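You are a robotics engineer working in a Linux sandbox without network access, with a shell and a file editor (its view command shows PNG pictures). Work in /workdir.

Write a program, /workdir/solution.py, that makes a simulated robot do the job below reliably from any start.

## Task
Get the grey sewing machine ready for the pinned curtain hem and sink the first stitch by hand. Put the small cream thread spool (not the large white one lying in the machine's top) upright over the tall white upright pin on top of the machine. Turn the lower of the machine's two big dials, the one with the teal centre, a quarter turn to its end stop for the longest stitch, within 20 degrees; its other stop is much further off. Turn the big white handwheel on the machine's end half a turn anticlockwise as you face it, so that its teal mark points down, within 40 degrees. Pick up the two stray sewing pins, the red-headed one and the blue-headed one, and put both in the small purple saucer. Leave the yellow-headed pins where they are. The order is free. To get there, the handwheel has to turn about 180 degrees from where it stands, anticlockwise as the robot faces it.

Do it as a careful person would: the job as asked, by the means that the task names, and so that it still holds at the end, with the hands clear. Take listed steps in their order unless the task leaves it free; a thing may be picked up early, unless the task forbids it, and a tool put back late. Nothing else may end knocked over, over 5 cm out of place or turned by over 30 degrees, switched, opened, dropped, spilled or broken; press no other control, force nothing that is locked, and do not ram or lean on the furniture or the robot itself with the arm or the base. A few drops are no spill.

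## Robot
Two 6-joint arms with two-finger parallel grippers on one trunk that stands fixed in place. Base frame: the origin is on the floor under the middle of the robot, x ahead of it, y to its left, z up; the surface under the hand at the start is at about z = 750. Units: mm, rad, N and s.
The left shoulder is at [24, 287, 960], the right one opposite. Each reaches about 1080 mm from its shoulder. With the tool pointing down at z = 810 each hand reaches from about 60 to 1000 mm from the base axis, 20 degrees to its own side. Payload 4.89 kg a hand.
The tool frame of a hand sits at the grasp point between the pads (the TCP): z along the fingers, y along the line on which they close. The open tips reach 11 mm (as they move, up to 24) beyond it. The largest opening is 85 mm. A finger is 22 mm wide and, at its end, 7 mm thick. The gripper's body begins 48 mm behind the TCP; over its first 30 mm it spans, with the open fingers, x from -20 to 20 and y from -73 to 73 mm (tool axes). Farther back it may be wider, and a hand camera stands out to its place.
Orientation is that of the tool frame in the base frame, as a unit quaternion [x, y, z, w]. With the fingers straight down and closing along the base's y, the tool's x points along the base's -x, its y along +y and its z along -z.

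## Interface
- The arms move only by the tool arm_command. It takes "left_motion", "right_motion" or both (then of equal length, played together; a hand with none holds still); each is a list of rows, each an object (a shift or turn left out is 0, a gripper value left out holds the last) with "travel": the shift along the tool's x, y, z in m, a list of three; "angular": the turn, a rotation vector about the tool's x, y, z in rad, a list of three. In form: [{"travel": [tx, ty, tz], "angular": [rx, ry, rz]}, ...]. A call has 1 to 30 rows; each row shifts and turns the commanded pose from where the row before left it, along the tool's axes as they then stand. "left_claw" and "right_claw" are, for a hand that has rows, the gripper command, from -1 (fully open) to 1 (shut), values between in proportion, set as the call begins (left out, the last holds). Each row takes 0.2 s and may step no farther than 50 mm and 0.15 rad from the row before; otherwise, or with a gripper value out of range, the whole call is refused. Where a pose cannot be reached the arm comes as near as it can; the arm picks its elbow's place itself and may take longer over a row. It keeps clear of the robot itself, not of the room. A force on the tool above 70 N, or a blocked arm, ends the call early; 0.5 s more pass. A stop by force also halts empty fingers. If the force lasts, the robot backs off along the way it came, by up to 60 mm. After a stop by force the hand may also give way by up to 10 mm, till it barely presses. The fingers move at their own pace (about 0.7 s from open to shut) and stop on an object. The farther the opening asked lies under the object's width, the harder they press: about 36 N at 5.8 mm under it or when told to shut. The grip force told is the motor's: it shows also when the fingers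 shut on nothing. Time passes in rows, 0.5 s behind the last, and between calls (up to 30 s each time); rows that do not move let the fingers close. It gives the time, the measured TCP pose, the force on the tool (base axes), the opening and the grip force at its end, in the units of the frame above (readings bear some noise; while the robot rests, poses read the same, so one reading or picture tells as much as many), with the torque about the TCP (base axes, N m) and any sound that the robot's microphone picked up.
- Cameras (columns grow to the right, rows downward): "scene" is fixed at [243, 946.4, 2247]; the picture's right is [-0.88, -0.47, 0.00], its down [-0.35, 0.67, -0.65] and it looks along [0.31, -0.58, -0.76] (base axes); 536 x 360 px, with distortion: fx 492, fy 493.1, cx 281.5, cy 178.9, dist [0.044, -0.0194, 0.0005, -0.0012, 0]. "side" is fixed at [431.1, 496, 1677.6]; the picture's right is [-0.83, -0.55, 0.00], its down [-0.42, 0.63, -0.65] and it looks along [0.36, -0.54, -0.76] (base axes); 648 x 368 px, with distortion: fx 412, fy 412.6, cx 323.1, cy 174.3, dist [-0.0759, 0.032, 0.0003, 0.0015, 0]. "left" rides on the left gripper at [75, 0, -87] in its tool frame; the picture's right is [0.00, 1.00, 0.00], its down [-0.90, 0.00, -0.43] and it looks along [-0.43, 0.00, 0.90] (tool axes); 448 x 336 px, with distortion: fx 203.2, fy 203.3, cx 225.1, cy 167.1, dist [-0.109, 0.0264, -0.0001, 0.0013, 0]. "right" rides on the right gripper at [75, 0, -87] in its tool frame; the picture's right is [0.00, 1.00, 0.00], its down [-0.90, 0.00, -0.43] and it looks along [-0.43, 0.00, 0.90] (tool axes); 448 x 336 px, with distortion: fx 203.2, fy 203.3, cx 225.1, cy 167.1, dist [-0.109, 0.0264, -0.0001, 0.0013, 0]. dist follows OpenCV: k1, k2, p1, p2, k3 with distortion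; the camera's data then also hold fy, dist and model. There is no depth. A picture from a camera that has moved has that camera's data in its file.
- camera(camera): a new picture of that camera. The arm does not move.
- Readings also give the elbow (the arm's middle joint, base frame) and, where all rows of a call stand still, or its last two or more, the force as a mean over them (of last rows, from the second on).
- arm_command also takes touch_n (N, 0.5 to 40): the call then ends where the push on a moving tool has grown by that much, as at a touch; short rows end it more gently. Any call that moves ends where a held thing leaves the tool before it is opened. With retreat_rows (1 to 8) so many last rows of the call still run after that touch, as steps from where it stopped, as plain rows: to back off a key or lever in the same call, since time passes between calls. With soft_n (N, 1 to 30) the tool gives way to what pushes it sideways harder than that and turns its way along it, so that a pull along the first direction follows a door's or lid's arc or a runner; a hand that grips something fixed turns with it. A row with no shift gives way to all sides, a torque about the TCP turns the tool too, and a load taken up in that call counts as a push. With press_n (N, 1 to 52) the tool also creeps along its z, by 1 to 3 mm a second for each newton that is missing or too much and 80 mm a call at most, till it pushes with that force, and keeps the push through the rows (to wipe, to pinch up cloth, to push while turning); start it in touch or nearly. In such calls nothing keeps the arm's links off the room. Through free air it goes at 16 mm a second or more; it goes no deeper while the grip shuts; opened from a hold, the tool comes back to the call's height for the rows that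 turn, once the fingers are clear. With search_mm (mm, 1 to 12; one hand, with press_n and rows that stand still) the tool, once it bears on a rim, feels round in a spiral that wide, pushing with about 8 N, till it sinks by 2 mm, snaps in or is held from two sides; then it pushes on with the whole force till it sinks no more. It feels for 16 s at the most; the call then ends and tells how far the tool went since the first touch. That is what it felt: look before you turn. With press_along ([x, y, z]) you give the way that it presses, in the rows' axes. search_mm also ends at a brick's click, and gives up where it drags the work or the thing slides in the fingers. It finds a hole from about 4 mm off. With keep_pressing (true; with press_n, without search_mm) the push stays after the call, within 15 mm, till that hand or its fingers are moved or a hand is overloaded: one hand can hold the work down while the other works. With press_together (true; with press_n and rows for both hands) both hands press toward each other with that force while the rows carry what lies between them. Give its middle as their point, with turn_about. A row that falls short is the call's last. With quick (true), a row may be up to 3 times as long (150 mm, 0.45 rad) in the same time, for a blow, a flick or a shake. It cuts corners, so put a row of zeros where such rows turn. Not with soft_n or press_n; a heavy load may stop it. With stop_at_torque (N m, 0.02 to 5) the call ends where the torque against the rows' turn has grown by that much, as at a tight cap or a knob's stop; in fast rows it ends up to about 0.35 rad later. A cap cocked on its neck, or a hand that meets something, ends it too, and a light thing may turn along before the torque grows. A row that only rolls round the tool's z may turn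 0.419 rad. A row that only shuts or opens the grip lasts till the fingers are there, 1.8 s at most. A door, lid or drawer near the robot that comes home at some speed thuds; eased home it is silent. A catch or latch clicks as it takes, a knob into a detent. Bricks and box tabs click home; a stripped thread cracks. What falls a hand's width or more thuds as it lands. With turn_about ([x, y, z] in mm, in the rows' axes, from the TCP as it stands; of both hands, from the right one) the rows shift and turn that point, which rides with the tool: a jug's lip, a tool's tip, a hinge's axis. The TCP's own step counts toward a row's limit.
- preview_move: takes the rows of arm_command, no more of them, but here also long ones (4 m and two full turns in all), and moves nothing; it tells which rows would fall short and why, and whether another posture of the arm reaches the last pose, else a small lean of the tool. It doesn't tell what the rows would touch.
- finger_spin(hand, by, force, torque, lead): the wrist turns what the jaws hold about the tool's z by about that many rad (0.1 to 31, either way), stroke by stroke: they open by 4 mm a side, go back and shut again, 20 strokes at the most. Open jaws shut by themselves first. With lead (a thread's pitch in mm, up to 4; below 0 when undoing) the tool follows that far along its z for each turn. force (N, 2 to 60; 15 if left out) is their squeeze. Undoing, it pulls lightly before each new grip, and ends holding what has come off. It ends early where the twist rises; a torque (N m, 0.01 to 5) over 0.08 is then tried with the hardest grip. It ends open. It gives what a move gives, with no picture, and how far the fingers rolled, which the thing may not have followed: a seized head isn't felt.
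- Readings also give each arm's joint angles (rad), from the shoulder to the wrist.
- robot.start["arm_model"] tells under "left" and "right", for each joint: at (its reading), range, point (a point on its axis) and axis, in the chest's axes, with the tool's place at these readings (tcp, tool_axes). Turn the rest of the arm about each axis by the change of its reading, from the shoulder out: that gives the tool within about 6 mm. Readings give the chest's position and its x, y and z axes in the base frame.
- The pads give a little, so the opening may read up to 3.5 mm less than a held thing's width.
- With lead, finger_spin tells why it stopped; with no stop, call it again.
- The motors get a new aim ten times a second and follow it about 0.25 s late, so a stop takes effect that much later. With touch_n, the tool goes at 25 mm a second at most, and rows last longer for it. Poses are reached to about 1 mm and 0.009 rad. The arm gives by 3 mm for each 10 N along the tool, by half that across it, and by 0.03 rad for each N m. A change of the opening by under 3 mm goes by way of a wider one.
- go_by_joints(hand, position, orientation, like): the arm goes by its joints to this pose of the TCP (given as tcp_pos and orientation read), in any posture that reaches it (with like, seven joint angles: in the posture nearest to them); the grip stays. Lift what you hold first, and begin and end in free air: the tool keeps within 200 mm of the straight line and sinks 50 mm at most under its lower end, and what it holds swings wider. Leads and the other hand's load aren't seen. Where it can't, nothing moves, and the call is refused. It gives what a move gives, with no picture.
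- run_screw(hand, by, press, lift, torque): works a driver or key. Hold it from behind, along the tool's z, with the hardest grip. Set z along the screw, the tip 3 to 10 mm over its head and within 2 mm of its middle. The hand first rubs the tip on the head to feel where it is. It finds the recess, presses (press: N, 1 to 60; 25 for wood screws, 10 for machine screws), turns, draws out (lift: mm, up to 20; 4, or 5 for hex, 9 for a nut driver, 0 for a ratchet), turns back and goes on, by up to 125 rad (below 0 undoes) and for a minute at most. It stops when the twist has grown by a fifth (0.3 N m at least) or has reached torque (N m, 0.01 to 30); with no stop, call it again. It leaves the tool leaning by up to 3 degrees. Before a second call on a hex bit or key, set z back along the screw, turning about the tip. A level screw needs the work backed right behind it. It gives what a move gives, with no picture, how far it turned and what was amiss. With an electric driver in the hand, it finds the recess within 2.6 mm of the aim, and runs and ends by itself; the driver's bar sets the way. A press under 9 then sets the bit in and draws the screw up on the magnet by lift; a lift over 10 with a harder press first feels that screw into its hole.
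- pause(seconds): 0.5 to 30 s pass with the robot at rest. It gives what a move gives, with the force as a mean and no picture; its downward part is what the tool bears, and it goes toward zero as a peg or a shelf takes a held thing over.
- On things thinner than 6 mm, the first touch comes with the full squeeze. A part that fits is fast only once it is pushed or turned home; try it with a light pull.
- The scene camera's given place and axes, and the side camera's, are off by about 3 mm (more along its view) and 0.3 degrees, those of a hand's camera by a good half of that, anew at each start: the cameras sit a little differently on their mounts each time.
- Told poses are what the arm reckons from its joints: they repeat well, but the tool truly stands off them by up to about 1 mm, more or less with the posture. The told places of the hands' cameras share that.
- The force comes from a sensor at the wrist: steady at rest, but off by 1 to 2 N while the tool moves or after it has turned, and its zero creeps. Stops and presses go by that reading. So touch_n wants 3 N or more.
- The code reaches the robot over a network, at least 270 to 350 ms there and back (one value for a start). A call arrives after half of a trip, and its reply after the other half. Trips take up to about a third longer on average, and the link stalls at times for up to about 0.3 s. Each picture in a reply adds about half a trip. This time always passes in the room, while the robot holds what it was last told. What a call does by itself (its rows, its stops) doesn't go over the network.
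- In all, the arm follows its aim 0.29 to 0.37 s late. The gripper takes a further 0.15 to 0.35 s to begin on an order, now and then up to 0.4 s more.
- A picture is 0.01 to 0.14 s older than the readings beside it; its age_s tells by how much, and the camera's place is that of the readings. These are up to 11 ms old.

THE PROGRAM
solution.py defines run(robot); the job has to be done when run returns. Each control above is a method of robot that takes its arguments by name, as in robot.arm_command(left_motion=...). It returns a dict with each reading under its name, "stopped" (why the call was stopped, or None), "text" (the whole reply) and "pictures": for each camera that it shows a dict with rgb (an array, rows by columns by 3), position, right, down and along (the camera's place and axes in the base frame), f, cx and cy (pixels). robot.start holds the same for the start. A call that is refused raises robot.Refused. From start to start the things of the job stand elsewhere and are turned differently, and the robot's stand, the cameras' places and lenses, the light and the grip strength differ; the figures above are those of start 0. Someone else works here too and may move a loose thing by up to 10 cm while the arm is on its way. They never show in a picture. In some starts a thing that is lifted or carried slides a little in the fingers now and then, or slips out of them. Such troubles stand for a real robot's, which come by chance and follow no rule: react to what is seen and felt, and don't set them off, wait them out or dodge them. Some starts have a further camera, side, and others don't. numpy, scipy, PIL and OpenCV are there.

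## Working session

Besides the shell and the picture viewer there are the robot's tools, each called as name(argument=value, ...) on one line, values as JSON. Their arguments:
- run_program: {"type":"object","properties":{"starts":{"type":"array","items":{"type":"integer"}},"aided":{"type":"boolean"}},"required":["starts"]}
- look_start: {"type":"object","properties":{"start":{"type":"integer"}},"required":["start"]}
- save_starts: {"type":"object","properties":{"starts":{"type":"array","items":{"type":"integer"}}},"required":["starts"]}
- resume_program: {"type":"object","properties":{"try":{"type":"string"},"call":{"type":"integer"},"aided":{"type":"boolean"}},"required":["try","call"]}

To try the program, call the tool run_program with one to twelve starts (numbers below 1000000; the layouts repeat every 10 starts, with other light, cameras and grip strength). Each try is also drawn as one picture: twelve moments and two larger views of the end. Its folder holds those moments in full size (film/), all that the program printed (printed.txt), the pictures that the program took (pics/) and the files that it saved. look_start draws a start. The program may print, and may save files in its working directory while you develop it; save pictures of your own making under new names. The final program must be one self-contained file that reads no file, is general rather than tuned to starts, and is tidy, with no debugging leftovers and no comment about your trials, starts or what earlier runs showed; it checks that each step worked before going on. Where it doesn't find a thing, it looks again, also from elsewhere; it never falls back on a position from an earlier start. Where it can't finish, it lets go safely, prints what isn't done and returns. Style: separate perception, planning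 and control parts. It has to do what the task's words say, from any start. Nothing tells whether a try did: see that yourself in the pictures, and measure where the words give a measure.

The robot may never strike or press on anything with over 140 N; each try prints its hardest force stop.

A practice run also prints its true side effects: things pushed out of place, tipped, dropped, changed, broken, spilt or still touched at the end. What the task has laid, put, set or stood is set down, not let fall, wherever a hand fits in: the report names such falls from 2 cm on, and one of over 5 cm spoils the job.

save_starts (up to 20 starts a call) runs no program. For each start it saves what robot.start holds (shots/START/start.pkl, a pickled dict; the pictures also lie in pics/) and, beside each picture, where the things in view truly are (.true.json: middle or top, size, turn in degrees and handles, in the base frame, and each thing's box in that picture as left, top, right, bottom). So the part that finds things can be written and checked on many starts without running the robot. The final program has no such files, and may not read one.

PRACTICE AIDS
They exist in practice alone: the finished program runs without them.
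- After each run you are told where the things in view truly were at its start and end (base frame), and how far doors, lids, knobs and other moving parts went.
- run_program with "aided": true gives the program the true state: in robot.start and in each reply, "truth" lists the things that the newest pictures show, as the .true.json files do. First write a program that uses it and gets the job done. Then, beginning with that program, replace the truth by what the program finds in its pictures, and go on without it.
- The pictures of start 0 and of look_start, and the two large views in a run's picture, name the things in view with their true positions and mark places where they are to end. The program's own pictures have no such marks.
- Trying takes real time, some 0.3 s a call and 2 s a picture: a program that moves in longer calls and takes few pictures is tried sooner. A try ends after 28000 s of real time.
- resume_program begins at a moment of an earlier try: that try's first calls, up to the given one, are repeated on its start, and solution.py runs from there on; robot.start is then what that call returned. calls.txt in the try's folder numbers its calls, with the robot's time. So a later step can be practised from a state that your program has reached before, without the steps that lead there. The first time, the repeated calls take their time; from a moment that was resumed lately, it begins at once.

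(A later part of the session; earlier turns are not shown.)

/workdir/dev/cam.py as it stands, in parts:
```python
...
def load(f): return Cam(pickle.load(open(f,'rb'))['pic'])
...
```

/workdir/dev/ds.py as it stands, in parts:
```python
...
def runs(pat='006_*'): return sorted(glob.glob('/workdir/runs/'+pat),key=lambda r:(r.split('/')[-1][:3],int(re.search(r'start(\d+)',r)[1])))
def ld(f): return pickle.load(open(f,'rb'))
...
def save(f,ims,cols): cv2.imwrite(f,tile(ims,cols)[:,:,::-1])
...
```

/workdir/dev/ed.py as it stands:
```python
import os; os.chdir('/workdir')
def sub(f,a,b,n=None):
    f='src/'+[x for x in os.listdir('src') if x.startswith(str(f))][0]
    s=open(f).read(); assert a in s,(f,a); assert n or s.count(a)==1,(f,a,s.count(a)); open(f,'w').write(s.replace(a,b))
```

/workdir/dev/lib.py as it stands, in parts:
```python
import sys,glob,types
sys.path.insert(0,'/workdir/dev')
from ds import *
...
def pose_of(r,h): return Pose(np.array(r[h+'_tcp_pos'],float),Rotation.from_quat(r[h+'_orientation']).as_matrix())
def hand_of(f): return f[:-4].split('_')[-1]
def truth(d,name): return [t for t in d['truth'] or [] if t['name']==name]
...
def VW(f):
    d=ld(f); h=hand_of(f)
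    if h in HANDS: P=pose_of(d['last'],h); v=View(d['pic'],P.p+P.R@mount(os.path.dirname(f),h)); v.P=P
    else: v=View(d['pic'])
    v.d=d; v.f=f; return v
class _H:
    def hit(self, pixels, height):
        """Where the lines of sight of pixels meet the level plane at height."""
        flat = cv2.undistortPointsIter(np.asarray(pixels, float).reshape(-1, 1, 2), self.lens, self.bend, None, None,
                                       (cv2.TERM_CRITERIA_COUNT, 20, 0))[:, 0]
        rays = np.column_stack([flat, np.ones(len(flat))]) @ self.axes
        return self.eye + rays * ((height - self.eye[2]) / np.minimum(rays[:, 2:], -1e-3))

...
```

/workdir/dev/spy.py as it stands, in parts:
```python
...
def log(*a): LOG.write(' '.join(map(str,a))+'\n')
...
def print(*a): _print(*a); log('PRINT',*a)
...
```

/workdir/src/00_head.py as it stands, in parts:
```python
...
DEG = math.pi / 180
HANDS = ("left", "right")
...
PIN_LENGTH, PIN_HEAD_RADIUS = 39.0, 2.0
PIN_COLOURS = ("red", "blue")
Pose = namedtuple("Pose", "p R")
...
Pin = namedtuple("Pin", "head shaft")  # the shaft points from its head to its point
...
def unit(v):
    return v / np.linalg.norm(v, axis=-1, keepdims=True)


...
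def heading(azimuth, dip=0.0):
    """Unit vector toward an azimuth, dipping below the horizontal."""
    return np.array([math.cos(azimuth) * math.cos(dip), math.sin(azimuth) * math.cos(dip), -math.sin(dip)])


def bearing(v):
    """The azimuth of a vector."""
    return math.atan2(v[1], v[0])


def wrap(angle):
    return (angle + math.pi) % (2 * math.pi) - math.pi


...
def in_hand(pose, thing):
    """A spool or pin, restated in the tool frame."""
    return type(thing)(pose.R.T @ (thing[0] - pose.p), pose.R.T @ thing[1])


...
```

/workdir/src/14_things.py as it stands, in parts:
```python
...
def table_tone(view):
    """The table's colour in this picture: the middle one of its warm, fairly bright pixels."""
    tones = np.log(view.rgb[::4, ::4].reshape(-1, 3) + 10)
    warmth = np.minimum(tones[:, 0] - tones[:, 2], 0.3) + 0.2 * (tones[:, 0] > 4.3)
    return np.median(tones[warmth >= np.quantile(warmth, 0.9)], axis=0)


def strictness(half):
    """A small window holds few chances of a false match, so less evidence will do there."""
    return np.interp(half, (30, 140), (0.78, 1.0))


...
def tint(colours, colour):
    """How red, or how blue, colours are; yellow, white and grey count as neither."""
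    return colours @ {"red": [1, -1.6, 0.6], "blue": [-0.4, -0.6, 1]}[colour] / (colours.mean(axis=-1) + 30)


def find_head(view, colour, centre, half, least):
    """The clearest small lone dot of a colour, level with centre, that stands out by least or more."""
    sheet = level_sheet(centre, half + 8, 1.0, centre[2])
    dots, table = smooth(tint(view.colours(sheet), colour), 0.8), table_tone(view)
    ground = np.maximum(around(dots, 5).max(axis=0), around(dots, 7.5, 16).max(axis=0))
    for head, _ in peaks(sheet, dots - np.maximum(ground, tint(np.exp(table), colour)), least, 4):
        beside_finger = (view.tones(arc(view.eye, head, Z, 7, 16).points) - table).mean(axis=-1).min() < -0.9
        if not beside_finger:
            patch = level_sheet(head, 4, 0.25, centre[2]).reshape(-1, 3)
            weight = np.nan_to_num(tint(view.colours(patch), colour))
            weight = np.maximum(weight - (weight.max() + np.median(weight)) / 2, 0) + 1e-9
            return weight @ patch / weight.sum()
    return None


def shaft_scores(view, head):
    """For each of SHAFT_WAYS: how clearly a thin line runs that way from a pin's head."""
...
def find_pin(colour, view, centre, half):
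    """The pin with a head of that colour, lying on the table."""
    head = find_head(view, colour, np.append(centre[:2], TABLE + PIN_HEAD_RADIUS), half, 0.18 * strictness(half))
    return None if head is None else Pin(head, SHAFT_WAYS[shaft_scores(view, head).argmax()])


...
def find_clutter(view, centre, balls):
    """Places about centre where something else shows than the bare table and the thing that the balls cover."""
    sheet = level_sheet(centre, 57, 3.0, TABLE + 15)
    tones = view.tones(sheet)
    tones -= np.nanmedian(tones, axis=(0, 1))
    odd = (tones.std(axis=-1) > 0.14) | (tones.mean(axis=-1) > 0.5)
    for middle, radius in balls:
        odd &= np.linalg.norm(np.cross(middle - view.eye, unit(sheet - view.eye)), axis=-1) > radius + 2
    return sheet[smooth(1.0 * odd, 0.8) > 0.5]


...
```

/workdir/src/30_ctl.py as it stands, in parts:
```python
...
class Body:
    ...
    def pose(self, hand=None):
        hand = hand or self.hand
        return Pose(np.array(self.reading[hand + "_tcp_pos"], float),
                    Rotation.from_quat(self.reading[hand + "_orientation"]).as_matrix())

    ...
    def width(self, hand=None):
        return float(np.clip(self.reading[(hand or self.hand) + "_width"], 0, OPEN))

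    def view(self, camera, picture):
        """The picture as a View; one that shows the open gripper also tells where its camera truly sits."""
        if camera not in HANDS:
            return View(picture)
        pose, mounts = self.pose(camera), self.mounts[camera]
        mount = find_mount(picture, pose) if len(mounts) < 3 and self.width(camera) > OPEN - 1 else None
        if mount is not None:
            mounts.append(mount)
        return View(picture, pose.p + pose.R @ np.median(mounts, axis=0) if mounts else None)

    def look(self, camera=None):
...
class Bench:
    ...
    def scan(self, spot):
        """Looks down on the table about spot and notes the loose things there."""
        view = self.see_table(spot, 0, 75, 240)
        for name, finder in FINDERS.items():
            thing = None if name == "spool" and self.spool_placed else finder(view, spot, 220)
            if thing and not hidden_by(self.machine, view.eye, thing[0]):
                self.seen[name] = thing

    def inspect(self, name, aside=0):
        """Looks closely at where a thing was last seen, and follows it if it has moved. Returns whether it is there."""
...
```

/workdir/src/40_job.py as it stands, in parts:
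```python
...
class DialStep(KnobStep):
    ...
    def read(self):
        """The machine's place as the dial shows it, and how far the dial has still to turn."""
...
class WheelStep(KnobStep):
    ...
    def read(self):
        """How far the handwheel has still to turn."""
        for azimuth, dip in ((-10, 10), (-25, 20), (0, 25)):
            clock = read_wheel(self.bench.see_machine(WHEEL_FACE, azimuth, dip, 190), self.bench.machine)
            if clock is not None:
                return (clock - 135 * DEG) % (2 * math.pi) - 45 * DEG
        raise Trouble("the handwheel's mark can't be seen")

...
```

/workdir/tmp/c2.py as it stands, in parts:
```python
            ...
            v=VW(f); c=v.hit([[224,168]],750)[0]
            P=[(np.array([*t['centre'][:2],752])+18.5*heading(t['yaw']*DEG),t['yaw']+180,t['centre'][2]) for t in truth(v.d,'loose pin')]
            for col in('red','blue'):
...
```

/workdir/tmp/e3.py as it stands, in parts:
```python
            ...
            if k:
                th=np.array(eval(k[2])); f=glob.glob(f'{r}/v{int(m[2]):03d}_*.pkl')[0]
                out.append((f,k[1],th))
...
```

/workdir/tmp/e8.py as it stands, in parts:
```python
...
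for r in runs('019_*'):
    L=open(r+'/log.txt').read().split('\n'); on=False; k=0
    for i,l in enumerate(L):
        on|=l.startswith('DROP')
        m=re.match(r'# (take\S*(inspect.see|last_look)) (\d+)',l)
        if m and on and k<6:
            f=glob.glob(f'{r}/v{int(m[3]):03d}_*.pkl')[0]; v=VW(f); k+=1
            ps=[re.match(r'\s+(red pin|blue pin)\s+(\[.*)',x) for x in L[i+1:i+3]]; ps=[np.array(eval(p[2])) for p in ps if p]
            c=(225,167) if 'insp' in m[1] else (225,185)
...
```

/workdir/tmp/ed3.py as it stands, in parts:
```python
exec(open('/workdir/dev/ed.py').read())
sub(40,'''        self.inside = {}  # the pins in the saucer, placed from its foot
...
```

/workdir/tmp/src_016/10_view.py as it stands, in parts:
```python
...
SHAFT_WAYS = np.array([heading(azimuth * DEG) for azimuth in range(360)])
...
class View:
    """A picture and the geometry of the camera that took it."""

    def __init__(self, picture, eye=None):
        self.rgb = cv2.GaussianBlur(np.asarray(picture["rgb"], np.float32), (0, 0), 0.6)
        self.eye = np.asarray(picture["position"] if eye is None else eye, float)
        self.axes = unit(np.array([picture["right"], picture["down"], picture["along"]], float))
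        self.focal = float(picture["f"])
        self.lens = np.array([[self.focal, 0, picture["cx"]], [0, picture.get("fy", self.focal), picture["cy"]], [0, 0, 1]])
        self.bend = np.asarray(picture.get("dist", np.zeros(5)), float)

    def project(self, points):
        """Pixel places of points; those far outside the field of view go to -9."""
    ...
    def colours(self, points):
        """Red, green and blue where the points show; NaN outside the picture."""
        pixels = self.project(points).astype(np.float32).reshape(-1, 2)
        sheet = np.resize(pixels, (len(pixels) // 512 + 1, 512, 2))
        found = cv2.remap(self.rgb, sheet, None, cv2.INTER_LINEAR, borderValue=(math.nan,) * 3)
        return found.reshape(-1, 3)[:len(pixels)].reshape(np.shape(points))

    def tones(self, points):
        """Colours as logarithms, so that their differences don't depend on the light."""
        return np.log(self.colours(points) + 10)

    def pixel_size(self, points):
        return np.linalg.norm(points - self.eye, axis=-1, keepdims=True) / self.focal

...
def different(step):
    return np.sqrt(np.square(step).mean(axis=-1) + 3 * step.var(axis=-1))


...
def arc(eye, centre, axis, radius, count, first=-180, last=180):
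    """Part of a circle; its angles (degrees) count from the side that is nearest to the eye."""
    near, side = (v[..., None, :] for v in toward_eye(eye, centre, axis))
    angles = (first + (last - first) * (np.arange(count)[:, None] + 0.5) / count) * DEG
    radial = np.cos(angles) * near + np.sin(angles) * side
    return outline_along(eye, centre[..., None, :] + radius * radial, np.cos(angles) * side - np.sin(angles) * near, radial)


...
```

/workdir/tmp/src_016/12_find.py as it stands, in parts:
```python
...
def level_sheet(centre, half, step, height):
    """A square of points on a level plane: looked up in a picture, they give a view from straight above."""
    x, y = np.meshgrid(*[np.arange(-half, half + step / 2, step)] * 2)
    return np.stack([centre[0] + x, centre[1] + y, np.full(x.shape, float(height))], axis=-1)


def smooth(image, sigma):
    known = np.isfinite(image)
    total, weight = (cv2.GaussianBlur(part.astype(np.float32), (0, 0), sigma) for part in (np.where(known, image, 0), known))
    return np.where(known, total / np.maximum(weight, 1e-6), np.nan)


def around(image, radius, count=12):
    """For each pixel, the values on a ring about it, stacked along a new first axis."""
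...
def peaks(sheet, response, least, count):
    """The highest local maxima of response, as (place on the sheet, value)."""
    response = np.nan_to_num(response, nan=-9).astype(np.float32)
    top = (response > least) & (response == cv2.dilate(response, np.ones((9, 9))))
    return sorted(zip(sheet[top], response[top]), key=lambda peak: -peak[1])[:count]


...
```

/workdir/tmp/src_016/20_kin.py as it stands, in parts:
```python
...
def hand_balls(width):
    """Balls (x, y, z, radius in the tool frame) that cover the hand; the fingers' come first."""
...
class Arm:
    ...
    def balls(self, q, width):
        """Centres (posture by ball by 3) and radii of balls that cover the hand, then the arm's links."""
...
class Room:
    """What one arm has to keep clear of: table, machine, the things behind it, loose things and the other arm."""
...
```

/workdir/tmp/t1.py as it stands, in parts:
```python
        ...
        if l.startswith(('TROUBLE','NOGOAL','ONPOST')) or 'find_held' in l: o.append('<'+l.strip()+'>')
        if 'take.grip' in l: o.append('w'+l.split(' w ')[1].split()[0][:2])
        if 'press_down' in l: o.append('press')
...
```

View /workdir/tmp/z.png

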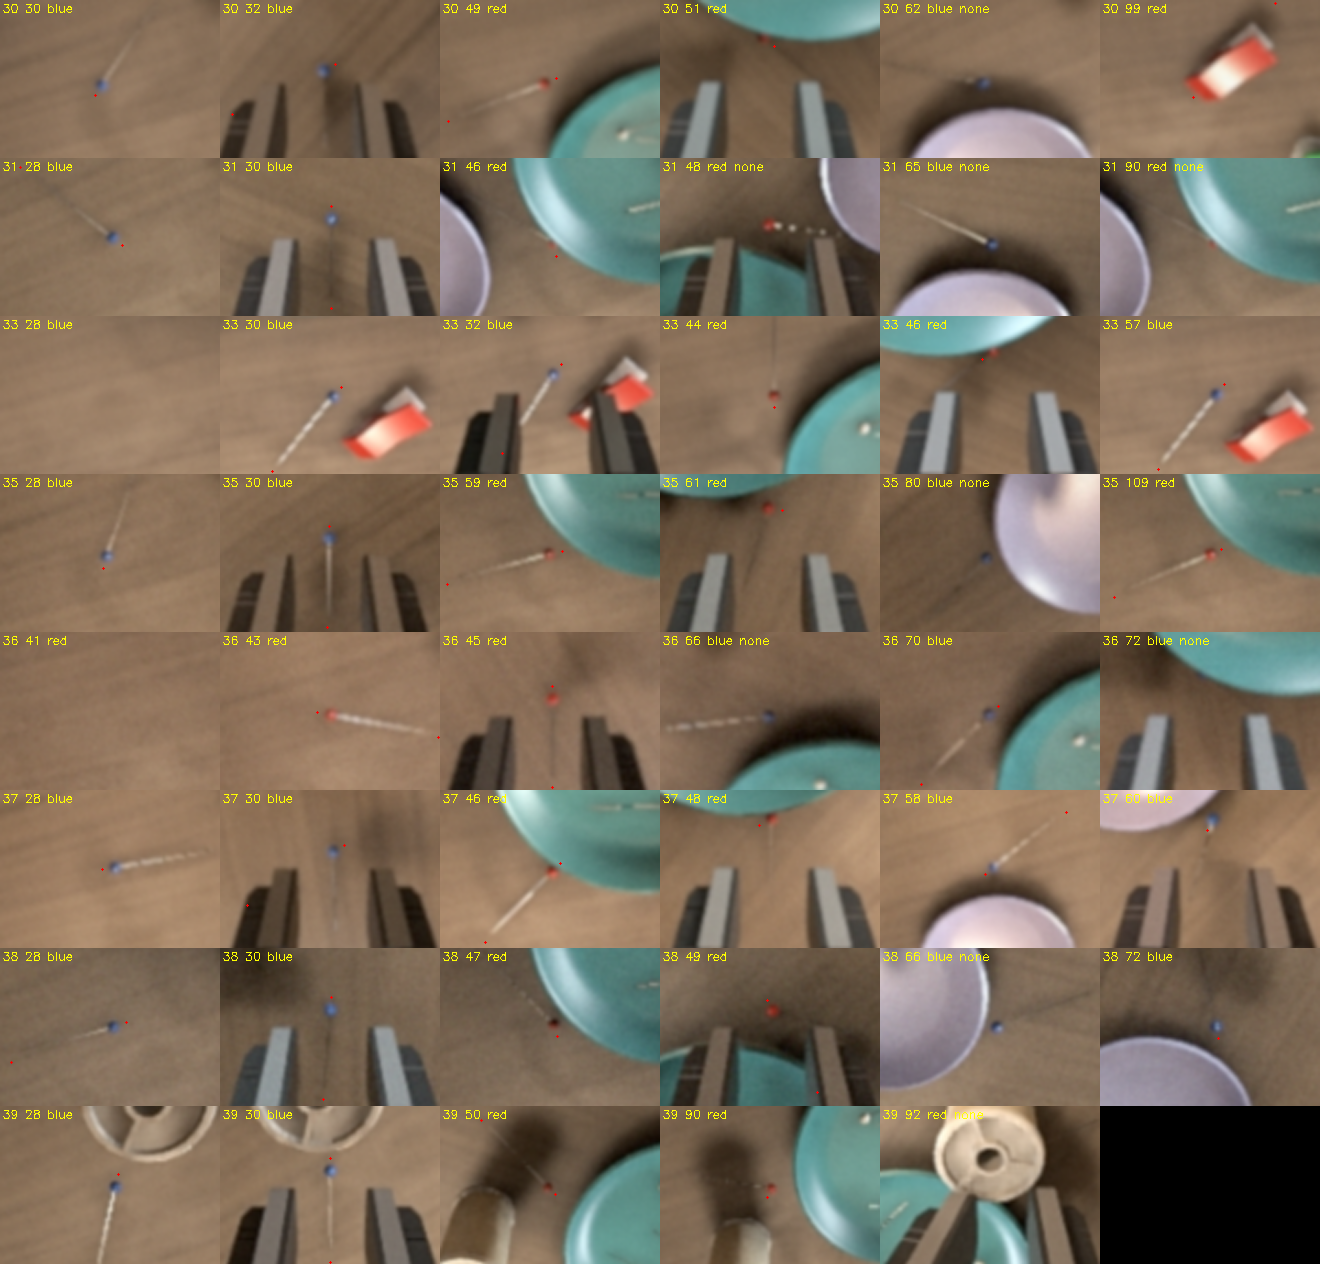

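```bash
cd /workdir/tmp; cat > e9.py <<'E'
import sys; sys.path.insert(0,'/workdir/dev')
from lib import *
rows=[]
for r in runs(sys.argv[1]):
    if not os.path.exists(r+'/log.txt'): continue
    L=open(r+'/log.txt').read().split('\n'); sh=None
    for i,l in enumerate(L):
        m=re.match(r'# take\S*(inspect.see|last_look) (\d+)',l)
        if not m: continue
        ps=[re.match(r'\s+(red pin|blue pin)\s+(\[.*)',x) for x in L[i+1:i+3]]; ps=[np.array(eval(p[2])) for p in ps if p]
        if m[1]!='last_look':
            if ps: sh=ps[0]
            continue
        if ' pin' not in L[i+1]: continue
        g=[x for x in L[i+1:i+7] if 'take.grip' in x]
        if not g: continue
        j=L.index(g[0]); p=np.array(eval(re.search(r'(\[[^]]*\]) F',L[j-1])[1])); w=float(re.search(r' w (\S+)',g[0])[1]); p2=np.array(eval(re.search(r'(\[[^]]*\]) F',g[0])[1]))
        d=ld(glob.glob(f'{r}/v{int(m[2]):03d}_*.pkl')[0]); h='left' if ' L ' in g[0] else 'right'; R=pose_of(d['last'],h).R
        pin=Pin(ps[0][0] if ps else sh[0],sh[1]); 
        tr=[Pin(np.array(t['centre'])+18.5*heading(t['yaw']*DEG)+Z,-heading(t['yaw']*DEG)) for t in truth(d,'loose pin')]; tr=[t for t in tr if np.linalg.norm(t.head-pin.head)<6]
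        e=in_hand(Pose(p,R),pin); t=in_hand(Pose(p,R),tr[0]) if tr else None
        low=p[2]+24.3*R[2,2]-11*abs(R[2,0])-750
        rows.append((abs(round(math.degrees(math.asin(R[2,0])))),'%s/%s tilt %3.0f head %s skew %3.0f low %.1f rise %.1f w %.1f'%(r[14:].replace('start',''),m[2],math.degrees(math.asin(R[2,0])),e.head.round(1),math.degrees(math.asin(e.shaft[1])),low,p2[2]-p[2],w)+(' | true %s skew %.0f'%(t.head.round(0),math.degrees(math.asin(t.shaft[1]))) if t else ''),w,abs(e.head[0])))
for a,s,w,x in sorted(rows):
    if a>2 or w<1 or x>6.5: print(s)
print(len(rows))
E
OMP_NUM_THREADS=1 python3 e9.py '01[0-469]_*' 2>&1 | grep -v 016_30
```

```text
016_31/78 tilt   0 head [-4.2 -0.4 28.9] skew  -0 low 6.6 rise 0.2 w 0.0 | true [-6. -0. 29.] skew -0
016_32/68 tilt   0 head [ 4.5  0.2 22.3] skew   0 low -0.0 rise 0.0 w 0.0 | true [ 5.  0. 22.] skew 4
016_38/28 tilt   0 head [-4.3  1.1 22. ] skew  -0 low -0.3 rise 0.0 w 0.0 | true [-5.  1. 22.] skew -3
019_31/110 tilt  -0 head [-4.5  0.2 37.7] skew  45 low 15.3 rise 0.1 w 0.0 | true [-5. -0. 38.] skew 86
019_33/111 tilt  -0 head [ 8.8 -1.2 31.5] skew  15 low 9.2 rise 0.3 w 0.0 | true [10.  0. 31.] skew 16
019_33/123 tilt  -0 head [ 8.9  0.1 22.3] skew -15 low -0.0 rise 1.0 w 3.6 | true [ 9. -1. 22.] skew -14
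019_33/32 tilt  -0 head [-3.5 -0.7 31.4] skew -30 low 9.0 rise 0.1 w 0.0 | true [-4.  0. 31.] skew -29
019_33/59 tilt   0 head [-4.3 -0.4 28.9] skew  -0 low 6.6 rise 0.0 w 0.0 | true [-4. -0. 29.] skew -0
019_33/85 tilt  -0 head [-4.3 -0.3 22.2] skew -45 low -0.1 rise 2.9 w 0.0 | true [-4.  0. 22.] skew -45
019_35/111 tilt  -0 head [-9.2  0.1 22. ] skew   0 low -0.3 rise 0.2 w 3.5 | true [-10.   0.  22.] skew 1
019_35/61 tilt  -0 head [ 9.2 -0.8 21.9] skew -15 low -0.4 rise 2.7 w 0.0 | true [ 9. -1. 22.] skew -15
019_36/101 tilt  -0 head [ 9.4 -0.4 22.4] skew  15 low 0.1 rise 2.5 w 0.0 | true [10. -0. 22.] skew 14
019_36/14 tilt   0 head [-4.3 -0.4 22.2] skew  -0 low -0.1 rise 0.0 w 0.0 | true [-4.  1. 22.] skew -0
019_37/105 tilt   0 head [-8.7  0.4 22. ] skew  -0 low -0.3 rise 0.1 w 3.6 | true [-9.  0. 22.] skew -0
019_37/48 tilt  -0 head [ 8.9 -0.6 22.1] skew   0 low -0.2 rise 0.1 w 3.6 | true [10. -0. 22.] skew 0
019_37/60 tilt  -0 head [ 9.  -0.1 22.3] skew -15 low -0.0 rise 2.7 w 0.0 | true [ 8.  0. 22.] skew -15
019_37/75 tilt  -0 head [ 8.8 -0.4 22.1] skew   0 low -0.3 rise 0.2 w 3.6 | true [ 9. -1. 22.] skew 1
019_38/117 tilt  -0 head [-4.   0.4 22.2] skew  44 low -0.1 rise 2.7 w 0.0 | true [-4.  0. 22.] skew 47
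019_38/156 tilt  -0 head [-8.6 -0.5 22. ] skew  15 low -0.5 rise 2.8 w 0.0 | true [-8. -0. 22.] skew 16
019_38/182 tilt  -0 head [ 9.1 -0.2 22. ] skew -15 low -0.3 rise 2.8 w 0.0 | true [ 9. -0. 22.] skew -16
019_38/195 tilt  -0 head [ 4.2 -0.  22. ] skew  45 low -0.3 rise 2.9 w 0.0 | true [ 4. -0. 22.] skew 45
019_38/208 tilt  -0 head [-9.4  0.3 22.1] skew   0 low -0.4 rise 0.1 w 3.6 | true [-9.  1. 22.] skew -1
019_38/49 tilt  -0 head [-3.6 -0.3 23.9] skew  45 low 1.6 rise 1.2 w 0.0 | true [-3. -0. 24.] skew 71
019_38/74 tilt   0 head [ 9.4  0.3 22.1] skew  14 low -0.2 rise 0.9 w 3.6 | true [10.  0. 22.] skew 16
019_38/91 tilt   0 head [ 4.   0.4 23.7] skew -45 low 1.4 rise 1.6 w 0.0 | true [ 4.  1. 24.] skew -79
014_117/89 tilt  -5 head [ 3.9 -0.4 22.9] skew  -0 low -0.0 rise 0.1 w 3.6
016_31/39 tilt  -5 head [ 4.3  0.  29.4] skew -15 low 6.6 rise 0.2 w 0.0 | true [ 3. -0. 30.] skew -14
016_31/52 tilt  -5 head [ 4.4  0.  27.4] skew -15 low 4.5 rise 0.9 w 0.0 | true [ 3. -0. 28.] skew -15
016_31/65 tilt  -5 head [ 4.1 -0.2 26.8] skew   0 low 3.9 rise 0.0 w 0.0 | true [ 2.  0. 27.] skew 1
019_37/92 tilt   5 head [-4.3 -0.1 22.8] skew  45 low -0.1 rise 3.1 w 0.0 | true [-5. -0. 23.] skew 45
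019_38/130 tilt  -5 head [ 3.9  0.1 22.7] skew -45 low -0.2 rise 2.2 w 0.0 | true [ 3.  0. 23.] skew -43
019_30/51 tilt -10 head [ 7.1  0.3 22.8] skew  44 low -0.2 rise 3.4 w 0.0 | true [ 8.  0. 23.] skew 45
019_33/46 tilt -10 head [ 6.3 -0.4 23.1] skew -45 low -0.0 rise 2.3 w 0.0 | true [ 8. -2. 23.] skew -45
019_33/72 tilt  10 head [-6.9 -0.1 23. ] skew  45 low -0.0 rise 2.4 w 0.0 | true [-8.  1. 23.] skew 45
019_33/98 tilt -10 head [ 6.2  0.1 22.8] skew -45 low -0.3 rise 2.4 w 0.0 | true [ 7.  0. 23.] skew -44
019_36/123 tilt -10 head [ 6.8 -0.6 23.2] skew  30 low 0.1 rise 0.3 w 3.6 | true [ 8. -1. 23.] skew 30
019_36/157 tilt -10 head [ 8.  -0.3 39.6] skew  45 low 16.6 rise -0.3 w 0.0 | true [ 8. -0. 40.] skew 45
019_36/79 tilt  10 head [-7.7  0.1 29. ] skew -45 low 6.1 rise 0.0 w 0.0 | true [-8.  1. 29.] skew -44
019_38/143 tilt  10 head [-6.2  0.1 23. ] skew  45 low -0.2 rise 1.8 w 0.0 | true [-6.  1. 23.] skew 45
019_38/169 tilt -10 head [ 6.1  0.1 22.9] skew -45 low -0.2 rise 2.0 w 0.0 | true [ 6.  1. 23.] skew -45
019_33/179 tilt  15 head [-8.6 -0.3 32.6] skew -30 low 9.4 rise 0.0 w 0.0 | true [-9. -1. 33.] skew -29
019_38/104 tilt  25 head [-9.  -0.1 22.7] skew  45 low -0.3 rise 0.0 w 0.0 | true [-9. -0. 23.] skew 80
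118
```

```bash
cd /workdir/tmp; cat > f1.py <<'E'
import sys; sys.path.insert(0,'/workdir/dev')
from lib import *
out=[]
for r in runs('0*'):
    if not os.path.exists(r+'/log.txt'): continue
    for l in open(r+'/log.txt'):
        m=re.match(r'# (\S*)(scan.see|inspect.see|last_look|take) (\d+)',l)
        if not m: continue
        fs=glob.glob(f'{r}/v{int(m[3]):03d}_*.pkl')
        if not fs or hand_of(fs[0]) not in HANDS: continue
        d=ld(fs[0])
        if not d['truth']: break
        v=VW(fs[0]); h=hand_of(fs[0])
        pins=[(np.append((np.array(t['centre'])+18.5*heading(t['yaw']*DEG))[:2],752),-heading(t['yaw']*DEG)) for t in truth(d,'loose pin') if t['centre'][2]<753]
        out.append(dict(f=fs[0],tag=m[2],chain=m[1],pins=pins,eye=v.eye,P=tuple(v.P),w=d['last'][h+'_width'],aim=v.hit([[225,167]],752)[0]))
pickle.dump(out,open('PV.pkl','wb')); 
from collections import Counter
print(Counter((o['f'][14:17]) for o in out),Counter(o['tag'] for o in out),sum(len(o['pins']) for o in out))
E
time OMP_NUM_THREADS=1 python3 f1.py
```

```text
Counter({'009': 468, '019': 447, '012': 187, '016': 181, '013': 172, '011': 157, '017': 49, '008': 29, '018': 26, '015': 16}) Counter({'scan.see': 823, 'inspect.see': 572, 'last_look': 173, 'take': 164}) 2598
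real	0m13.077s
user	0m8.651s
sys	0m2.534s
```

```bash
cd /workdir/tmp; cat > f2.py <<'E'
import sys; sys.path.insert(0,'/workdir/dev')
from lib import *
from multiprocessing import Pool
D=pickle.load(open('PV.pkl','rb'))
def fingers(o):
    b=hand_balls(min(o['w'],85)); return o['P'][0]+b[:14,:3]@o['P'][1].T,b[:14,3]
def one(o):
    v=View(ld(o['f'])['pic'],o['eye']); half=220 if o['tag']=='scan.see' else 140; res=[]
    sheet=level_sheet(o['aim'],half+8,1.0,752); col=v.colours(sheet); table=table_tone(v); C,R=fingers(o)
    d=ld(o['f']); inside=[np.array(t['centre']) for t in truth(d,'small saucer')]
    for c in PIN_COLOURS:
        dots=smooth(tint(col,c),0.8); floor=tint(np.exp(table),c)
        rings=np.array([around(dots,r,16) for r in (3,4,5,7.5)])
        old=dots-np.maximum(np.maximum(rings[2].max(0),rings[3].max(0)),floor)
        val=dots-np.maximum(rings[:3].min(0).max(0),floor)
        for p,s in peaks(np.dstack([sheet,*np.indices(dots.shape)]),val,0.07,8):
            i,j=int(p[3]),int(p[4]); h=p[:3]
            rt=v.tones(arc(v.eye,h,Z,7,16).points)-table
            dist=[np.linalg.norm(h-t[0]) for t in o['pins']]
            fg=(np.linalg.norm(np.cross(C-v.eye,unit(h-v.eye)),axis=-1)-R).min()
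            res.append(dict(f=o['f'],tag=o['tag'],c=c,h=h,val=s,old=old[i,j],med=dots[i,j]-max(np.median(rings[3][:,i,j]),floor),ring=rings[:,:,i,j]-dots[i,j],lev=dots[i,j]-floor,rt=rt,ht=v.tones(h[None])[0]-table,
              fg=fg,true=min(dist+[99])<3.5+0.012*np.linalg.norm(h-v.eye),sauc=any(np.linalg.norm((h-q)[:2])<36 for q in inside),rng=np.linalg.norm(h-v.eye),sh=shaft_scores(v,h).max(),
              im=np.nan_to_num(v.colours(level_sheet(h,16,.5,752))).astype(np.uint8)))
    return res
if __name__=='__main__':
    with Pool(2) as p: R=sum(p.map(one,D,20),[])
    pickle.dump(R,open('PC.pkl','wb')); print(len(R),sum(r['true'] for r in R))
E
time OMP_NUM_THREADS=1 python3 f2.py
```

```text
2287 1499
real	0m44.908s
user	1m9.476s
sys	0m18.227s
```

```bash
cd /workdir/tmp; cat > f3.py <<'E'
import sys; sys.path.insert(0,'/workdir/dev')
from lib import *
R=[r for r in pickle.load(open('PC.pkl','rb')) if r['true'] or not r['sauc']]
for r in R: r['oldok']=r['old']>0.18 and r['rt'].mean(-1).min()>=-0.9
T=[r for r in R if r['true']]; F=[r for r in R if not r['true']]
def show(rs,n=60):
    ims=[]
    for r in rs[:n]:
        im=cv2.resize(r['im'],(96,96),interpolation=cv2.INTER_CUBIC)
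        cv2.putText(im,'%s%s %.2f %.2f'%(r['c'][0],r['tag'][0],r['val'],r['old']),(1,9),0,.33,(255,255,0),1); cv2.putText(im,'%.0f s%.2f f%.0f'%(r['rng'],r['sh'],r['fg']),(1,93),0,.33,(255,255,0),1); ims.append(im)
    return ims+[ims[0]*0]*(-len(ims)%14)
if __name__=='__main__':
    print('old',sum(r['oldok'] for r in T),len(T),sum(r['oldok'] for r in F))
    for t in(.1,.14,.18): print(t,sum(r['val']>t for r in T),sum(r['val']>t for r in F))
    save('z.png',show(sorted(F,key=lambda r:-r['val'])[::4],70)+show(sorted([r for r in T if not r['oldok']],key=lambda r:-r['val'])[::6],56),14)
E
OMP_NUM_THREADS=1 python3 f3.py
```

```text
old 1199 1499 93
0.1 1460 351
0.14 1398 187
0.18 1313 113
```

View /workdir/tmp/z.png

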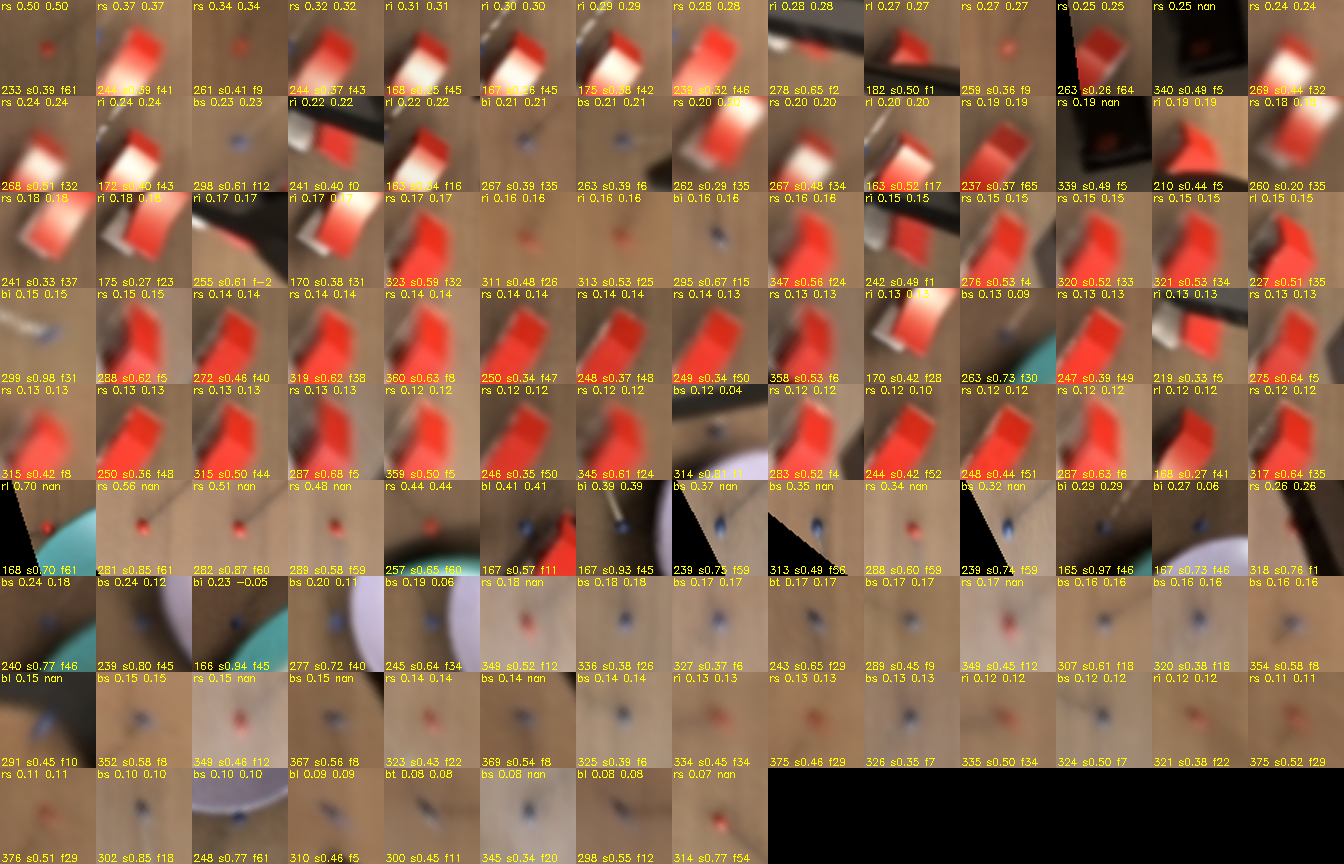

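```bash
cd /workdir/tmp; cat > f4.py <<'E'
from f3 import *
for r in R:
    g=r['lev']-r['val']; r['g']=g
    r['plain']=np.nanmax(np.abs(r['rt']-np.nanmedian(r['rt'],0)))<0.3 and g<0.12   # lone dot on bare table
F2=[r for r in F if not r['plain']]
for c in PIN_COLOURS:
    print(c,'g true',np.quantile([r['g'] for r in T if r['c']==c and r['val']>.14],[.5,.9,.97,.99,1]).round(2),'fg',np.quantile([r['fg'] for r in T if r['c']==c and r['val']>.14],[0,.003,.01,.03]).round(1))
ok=lambda r:r['g']<0.3
a=sorted([r for r in F2 if ok(r)],key=lambda r:-r['val']); print(len(a))
b=sorted([r for r in F if r['plain']],key=lambda r:r['val'])
for r in R: r['old']=r['g']
save('z.png',show(a,70)+show(b[:84:3])+show(sorted([r for r in T if r['val']>.12],key=lambda r:-r['g']),14),14)
E
OMP_NUM_THREADS=1 python3 f4.py
```

```text
red g true [0.04 0.08 0.11 0.15 0.19] fg [-2.6  2.   2.7  3.9]
blue g true [0.06 0.12 0.18 0.25 0.32] fg [-0.5  1.   3.6  5.6]
183
```

View /workdir/tmp/z.png

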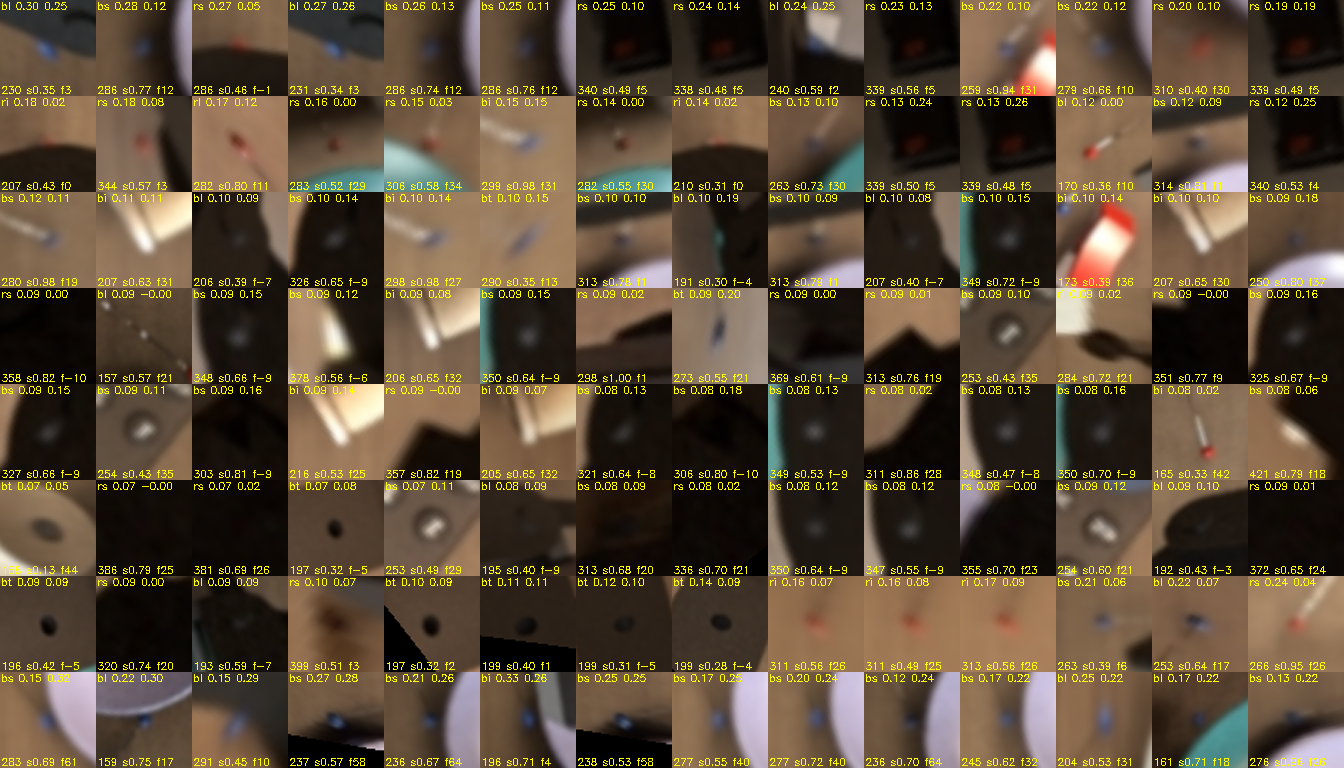

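```bash
cd /workdir; cat > tmp/ed4.py <<'E'
exec(open('/workdir/dev/ed.py').read())
sub(10,'''    """A picture and the geometry of the camera that took it."""

    def __init__(self, picture, eye=None):
''','''    """A picture and the geometry of the camera that took it; fingers lists balls (centre, radius) that cover those in it."""

    def __init__(self, picture, eye=None, fingers=()):
        self.fingers = list(fingers)
''')
sub(10,'''    def pixel_size(self''','''    def in_line(self, points, balls, margin):
        """For each point: whether its line of sight passes within margin of one of the balls."""
        rays = unit(points - self.eye)
        return np.any([np.linalg.norm(np.cross(centre - self.eye, rays), axis=-1) < radius + margin for centre, radius in balls], axis=0)

    def pixel_size(self''')
sub(14,'''    odd = (tones.std(axis=-1) > 0.14) | (tones.mean(axis=-1) > 0.5)
    for middle, radius in balls:
        odd &= np.linalg.norm(np.cross(middle - view.eye, unit(sheet - view.eye)), axis=-1) > radius + 2
''','''    odd = ((tones.std(axis=-1) > 0.14) | (tones.mean(axis=-1) > 0.5)) & ~view.in_line(sheet, balls, 2)
''')
sub(14,'''    dots, table = smooth(tint(view.colours(sheet), colour), 0.8), table_tone(view)
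    ground = np.maximum(around(dots, 5).max(axis=0), around(dots, 7.5, 16).max(axis=0))
    for head, _ in peaks(sheet, dots - np.maximum(ground, tint(np.exp(table), colour)), least, 4):
        beside_finger = (view.tones(arc(view.eye, head, Z, 7, 16).points) - table).mean(axis=-1).min() < -0.9
        if not beside_finger:
''','''    dots, table = smooth(tint(view.colours(sheet), colour), 0.8), tint(np.exp(table_tone(view)), colour)
    moat = np.min([around(dots, radius, 16) for radius in (3, 4, 5)], axis=0).max(axis=0)
    lone = moat < max(table, np.median(np.nan_to_num(dots, nan=table))) + 0.27
    for head, _ in peaks(sheet, lone * (dots - np.maximum(moat, table)), least, 4):
        if not view.in_line(head, view.fingers, 6):
''')
sub(14,"half, 0.18 * strictness(half))","half, 0.16 * strictness(half))")
sub(30,'''        return View(picture, pose.p + pose.R @ np.median(mounts, axis=0) if mounts else None)
''','''        fingers = [(pose.p + pose.R @ ball[:3], ball[3]) for ball in hand_balls(self.width(camera))[:Room.FINGERS]]
        return View(picture, pose.p + pose.R @ np.median(mounts, axis=0) if mounts else None, fingers)
''')
s=open('dev/lib.py').read().replace("h)); v.P=P","h),[(P.p+P.R@b[:3],b[3]) for b in hand_balls(min(85,d['last'][h+'_width']))[:14]]); v.P=P"); open('dev/lib.py','w').write(s)
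E
python3 tmp/ed4.py; cd tmp; cat > f5.py <<'E'
import sys; sys.path.insert(0,'/workdir/dev')
from lib import *
from multiprocessing import Pool
D=pickle.load(open('PV.pkl','rb'))
def vw(o): return View(ld(o['f'])['pic'],o['eye'],[(o['P'][0]+o['P'][1]@b[:3],b[3]) for b in hand_balls(min(85,o['w']))[:14]])
def one(o):
    v=vw(o); res=[]
    for h,s in o['pins']:
        if np.linalg.norm(h-o['aim'])<(30 if o['tag']!='scan.see' else 120):
            ps=[find_pin(c,v,h,30) for c in PIN_COLOURS]; ps=[p for p in ps if p and np.linalg.norm(p.head-h)<5]
            res.append(dict(o=o,true=(h,s),head=ps[0].head if ps else None,err=abs(wrap(bearing(ps[0].shaft)-bearing(s)))/DEG if ps else None))
    return res
if __name__=='__main__':
    with Pool(2) as p: R=sum(p.map(one,D,20),[])
    pickle.dump(R,open('PS.pkl','wb'))
    for tag in('scan.see','inspect.see','last_look','take'):
      for hard in(0,1):
        S=[r for r in R if r['o']['tag']==tag and ('019_' in r['o']['f'])==hard]; print(tag,hard,len(S),'missed',sum(r['head'] is None for r in S),'shaft>6',sum((r['err'] or 0)>6 for r in S),'>15',sum((r['err'] or 0)>15 for r in S))
    ims=[]
    for r in R:
        if r['o']['tag']=='inspect.see' and (r['head'] is None or r['err']>10):
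            v=vw(r['o']); h,s=r['true']; im=np.nan_to_num(v.colours(level_sheet(h,40,.5,752))); im=np.clip(im/np.median(im)*120,0,255).astype(np.uint8)
            cv2.circle(im,tuple((80+78*s[:2]).astype(int).tolist()),2,(0,255,0),-1)
            if r['head'] is not None: cv2.circle(im,tuple((80+78*SHAFT_WAYS[shaft_scores(v,r['head']).argmax()][:2]).astype(int).tolist()),2,(255,0,0),-1)
            cv2.putText(im,r['o']['f'][14:-9].replace('start',''),(1,9),0,.35,(255,255,0),1); ims.append(im)
    save('z.png',ims[:32],8)
E
time OMP_NUM_THREADS=1 python3 f5.py
```

```text
scan.see 0 261 missed 9 shaft>6 19 >15 19
scan.see 1 78 missed 14 shaft>6 41 >15 41
inspect.see 0 76 missed 0 shaft>6 0 >15 0
inspect.see 1 87 missed 2 shaft>6 16 >15 16
last_look 0 71 missed 6 shaft>6 11 >15 11
last_look 1 66 missed 8 shaft>6 25 >15 24
take 0 5 missed 0 shaft>6 0 >15 0
take 1 0 missed 0 shaft>6 0 >15 0
real	0m4.615s
user	0m6.568s
sys	0m1.822s
```

View /workdir/tmp/z.png

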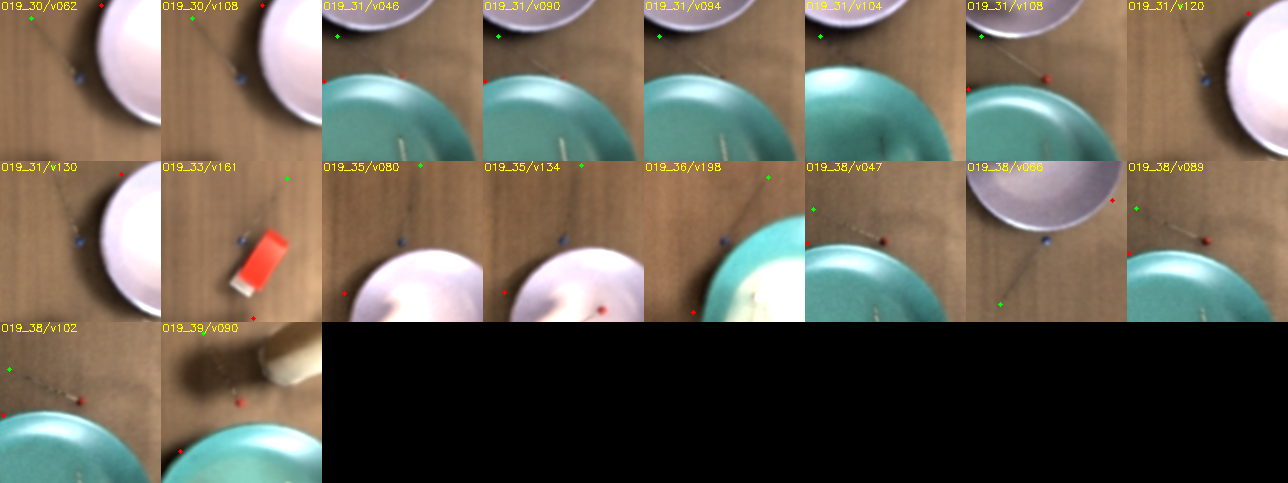

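```bash
cd /workdir/tmp; cat > f6.py <<'E'
from f5 import *
R=[r for r in pickle.load(open('PS.pkl','rb')) if r['head'] is not None]
def parts(view, head):
    along, beside = np.arange(5, PIN_LENGTH - 2, 1.0), np.cross(Z, SHAFT_WAYS)[:, None]
    line = head - 1.2 * Z + SHAFT_WAYS[:, None] * along[:, None]
    gap = max(1.8, 2.2 * view.pixel_size(head)[0])
    middle, left, right = (view.tones(line + aside * beside) for aside in (0, gap, -gap))
    to_left, to_right = (cv2.blur(np.nan_to_num(middle - side), (5, 1)) for side in (left, right))
    ridge = np.where(to_left * to_right > 0, np.sign(to_left) * np.minimum(np.abs(to_left), np.abs(to_right)), 0)
    return different(ridge),different(to_left-to_right)
P=[parts(vw(r['o']),r['head']) for r in R]
for name,fn in [('old',lambda a,b:np.tanh(a/.08))]+[(f'div{k} {s}',lambda a,b,k=k,s=s:np.tanh(a/s)/(1+(b/k)**2)) for k in(.1,.15,.25,.4) for s in(.05,.08)]:
    o=name
    for tag in('inspect.see','last_look','scan.see'):
        bad=0;mg=[]
        for r,(a,b) in zip(R,P):
            if r['o']['tag']!=tag: continue
            sc=fn(a,b).mean(1); e=np.abs(wrap(np.arange(360)*DEG-bearing(r['true'][1])))/DEG; bad+=e[sc.argmax()]>6; mg.append(sc[e<5].max()/sc[e>15].max())
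        o+=f' | {tag} {bad} '+str(np.sort(mg)[[0,3,8]].round(2))
    print(o)
E
OMP_NUM_THREADS=1 python3 f6.py
```

```text
old | inspect.see 16 [0.36 0.46 0.6 ] | last_look 36 [0.17 0.29 0.44] | scan.see 60 [0.18 0.25 0.32]
div0.1 0.05 | inspect.see 6 [0.47 1.07 1.29] | last_look 16 [0.18 0.27 0.57] | scan.see 30 [0.24 0.47 0.62]
div0.1 0.08 | inspect.see 6 [0.4  1.09 1.35] | last_look 16 [0.13 0.23 0.7 ] | scan.see 28 [0.2  0.45 0.56]
div0.15 0.05 | inspect.see 4 [0.46 1.15 1.36] | last_look 16 [0.19 0.27 0.67] | scan.see 30 [0.25 0.48 0.6 ]
div0.15 0.08 | inspect.see 3 [0.4  1.03 1.4 ] | last_look 17 [0.14 0.29 0.7 ] | scan.see 29 [0.22 0.42 0.57]
div0.25 0.05 | inspect.see 3 [0.47 1.05 1.28] | last_look 17 [0.2  0.34 0.78] | scan.see 35 [0.28 0.46 0.58]
div0.25 0.08 | inspect.see 5 [0.41 0.87 1.15] | last_look 21 [0.15 0.33 0.69] | scan.see 34 [0.26 0.42 0.54]
div0.4 0.05 | inspect.see 6 [0.48 0.86 1.13] | last_look 20 [0.24 0.34 0.7 ] | scan.see 39 [0.31 0.42 0.57]
div0.4 0.08 | inspect.see 9 [0.42 0.79 0.86] | last_look 26 [0.19 0.32 0.64] | scan.see 42 [0.31 0.33 0.45]
```

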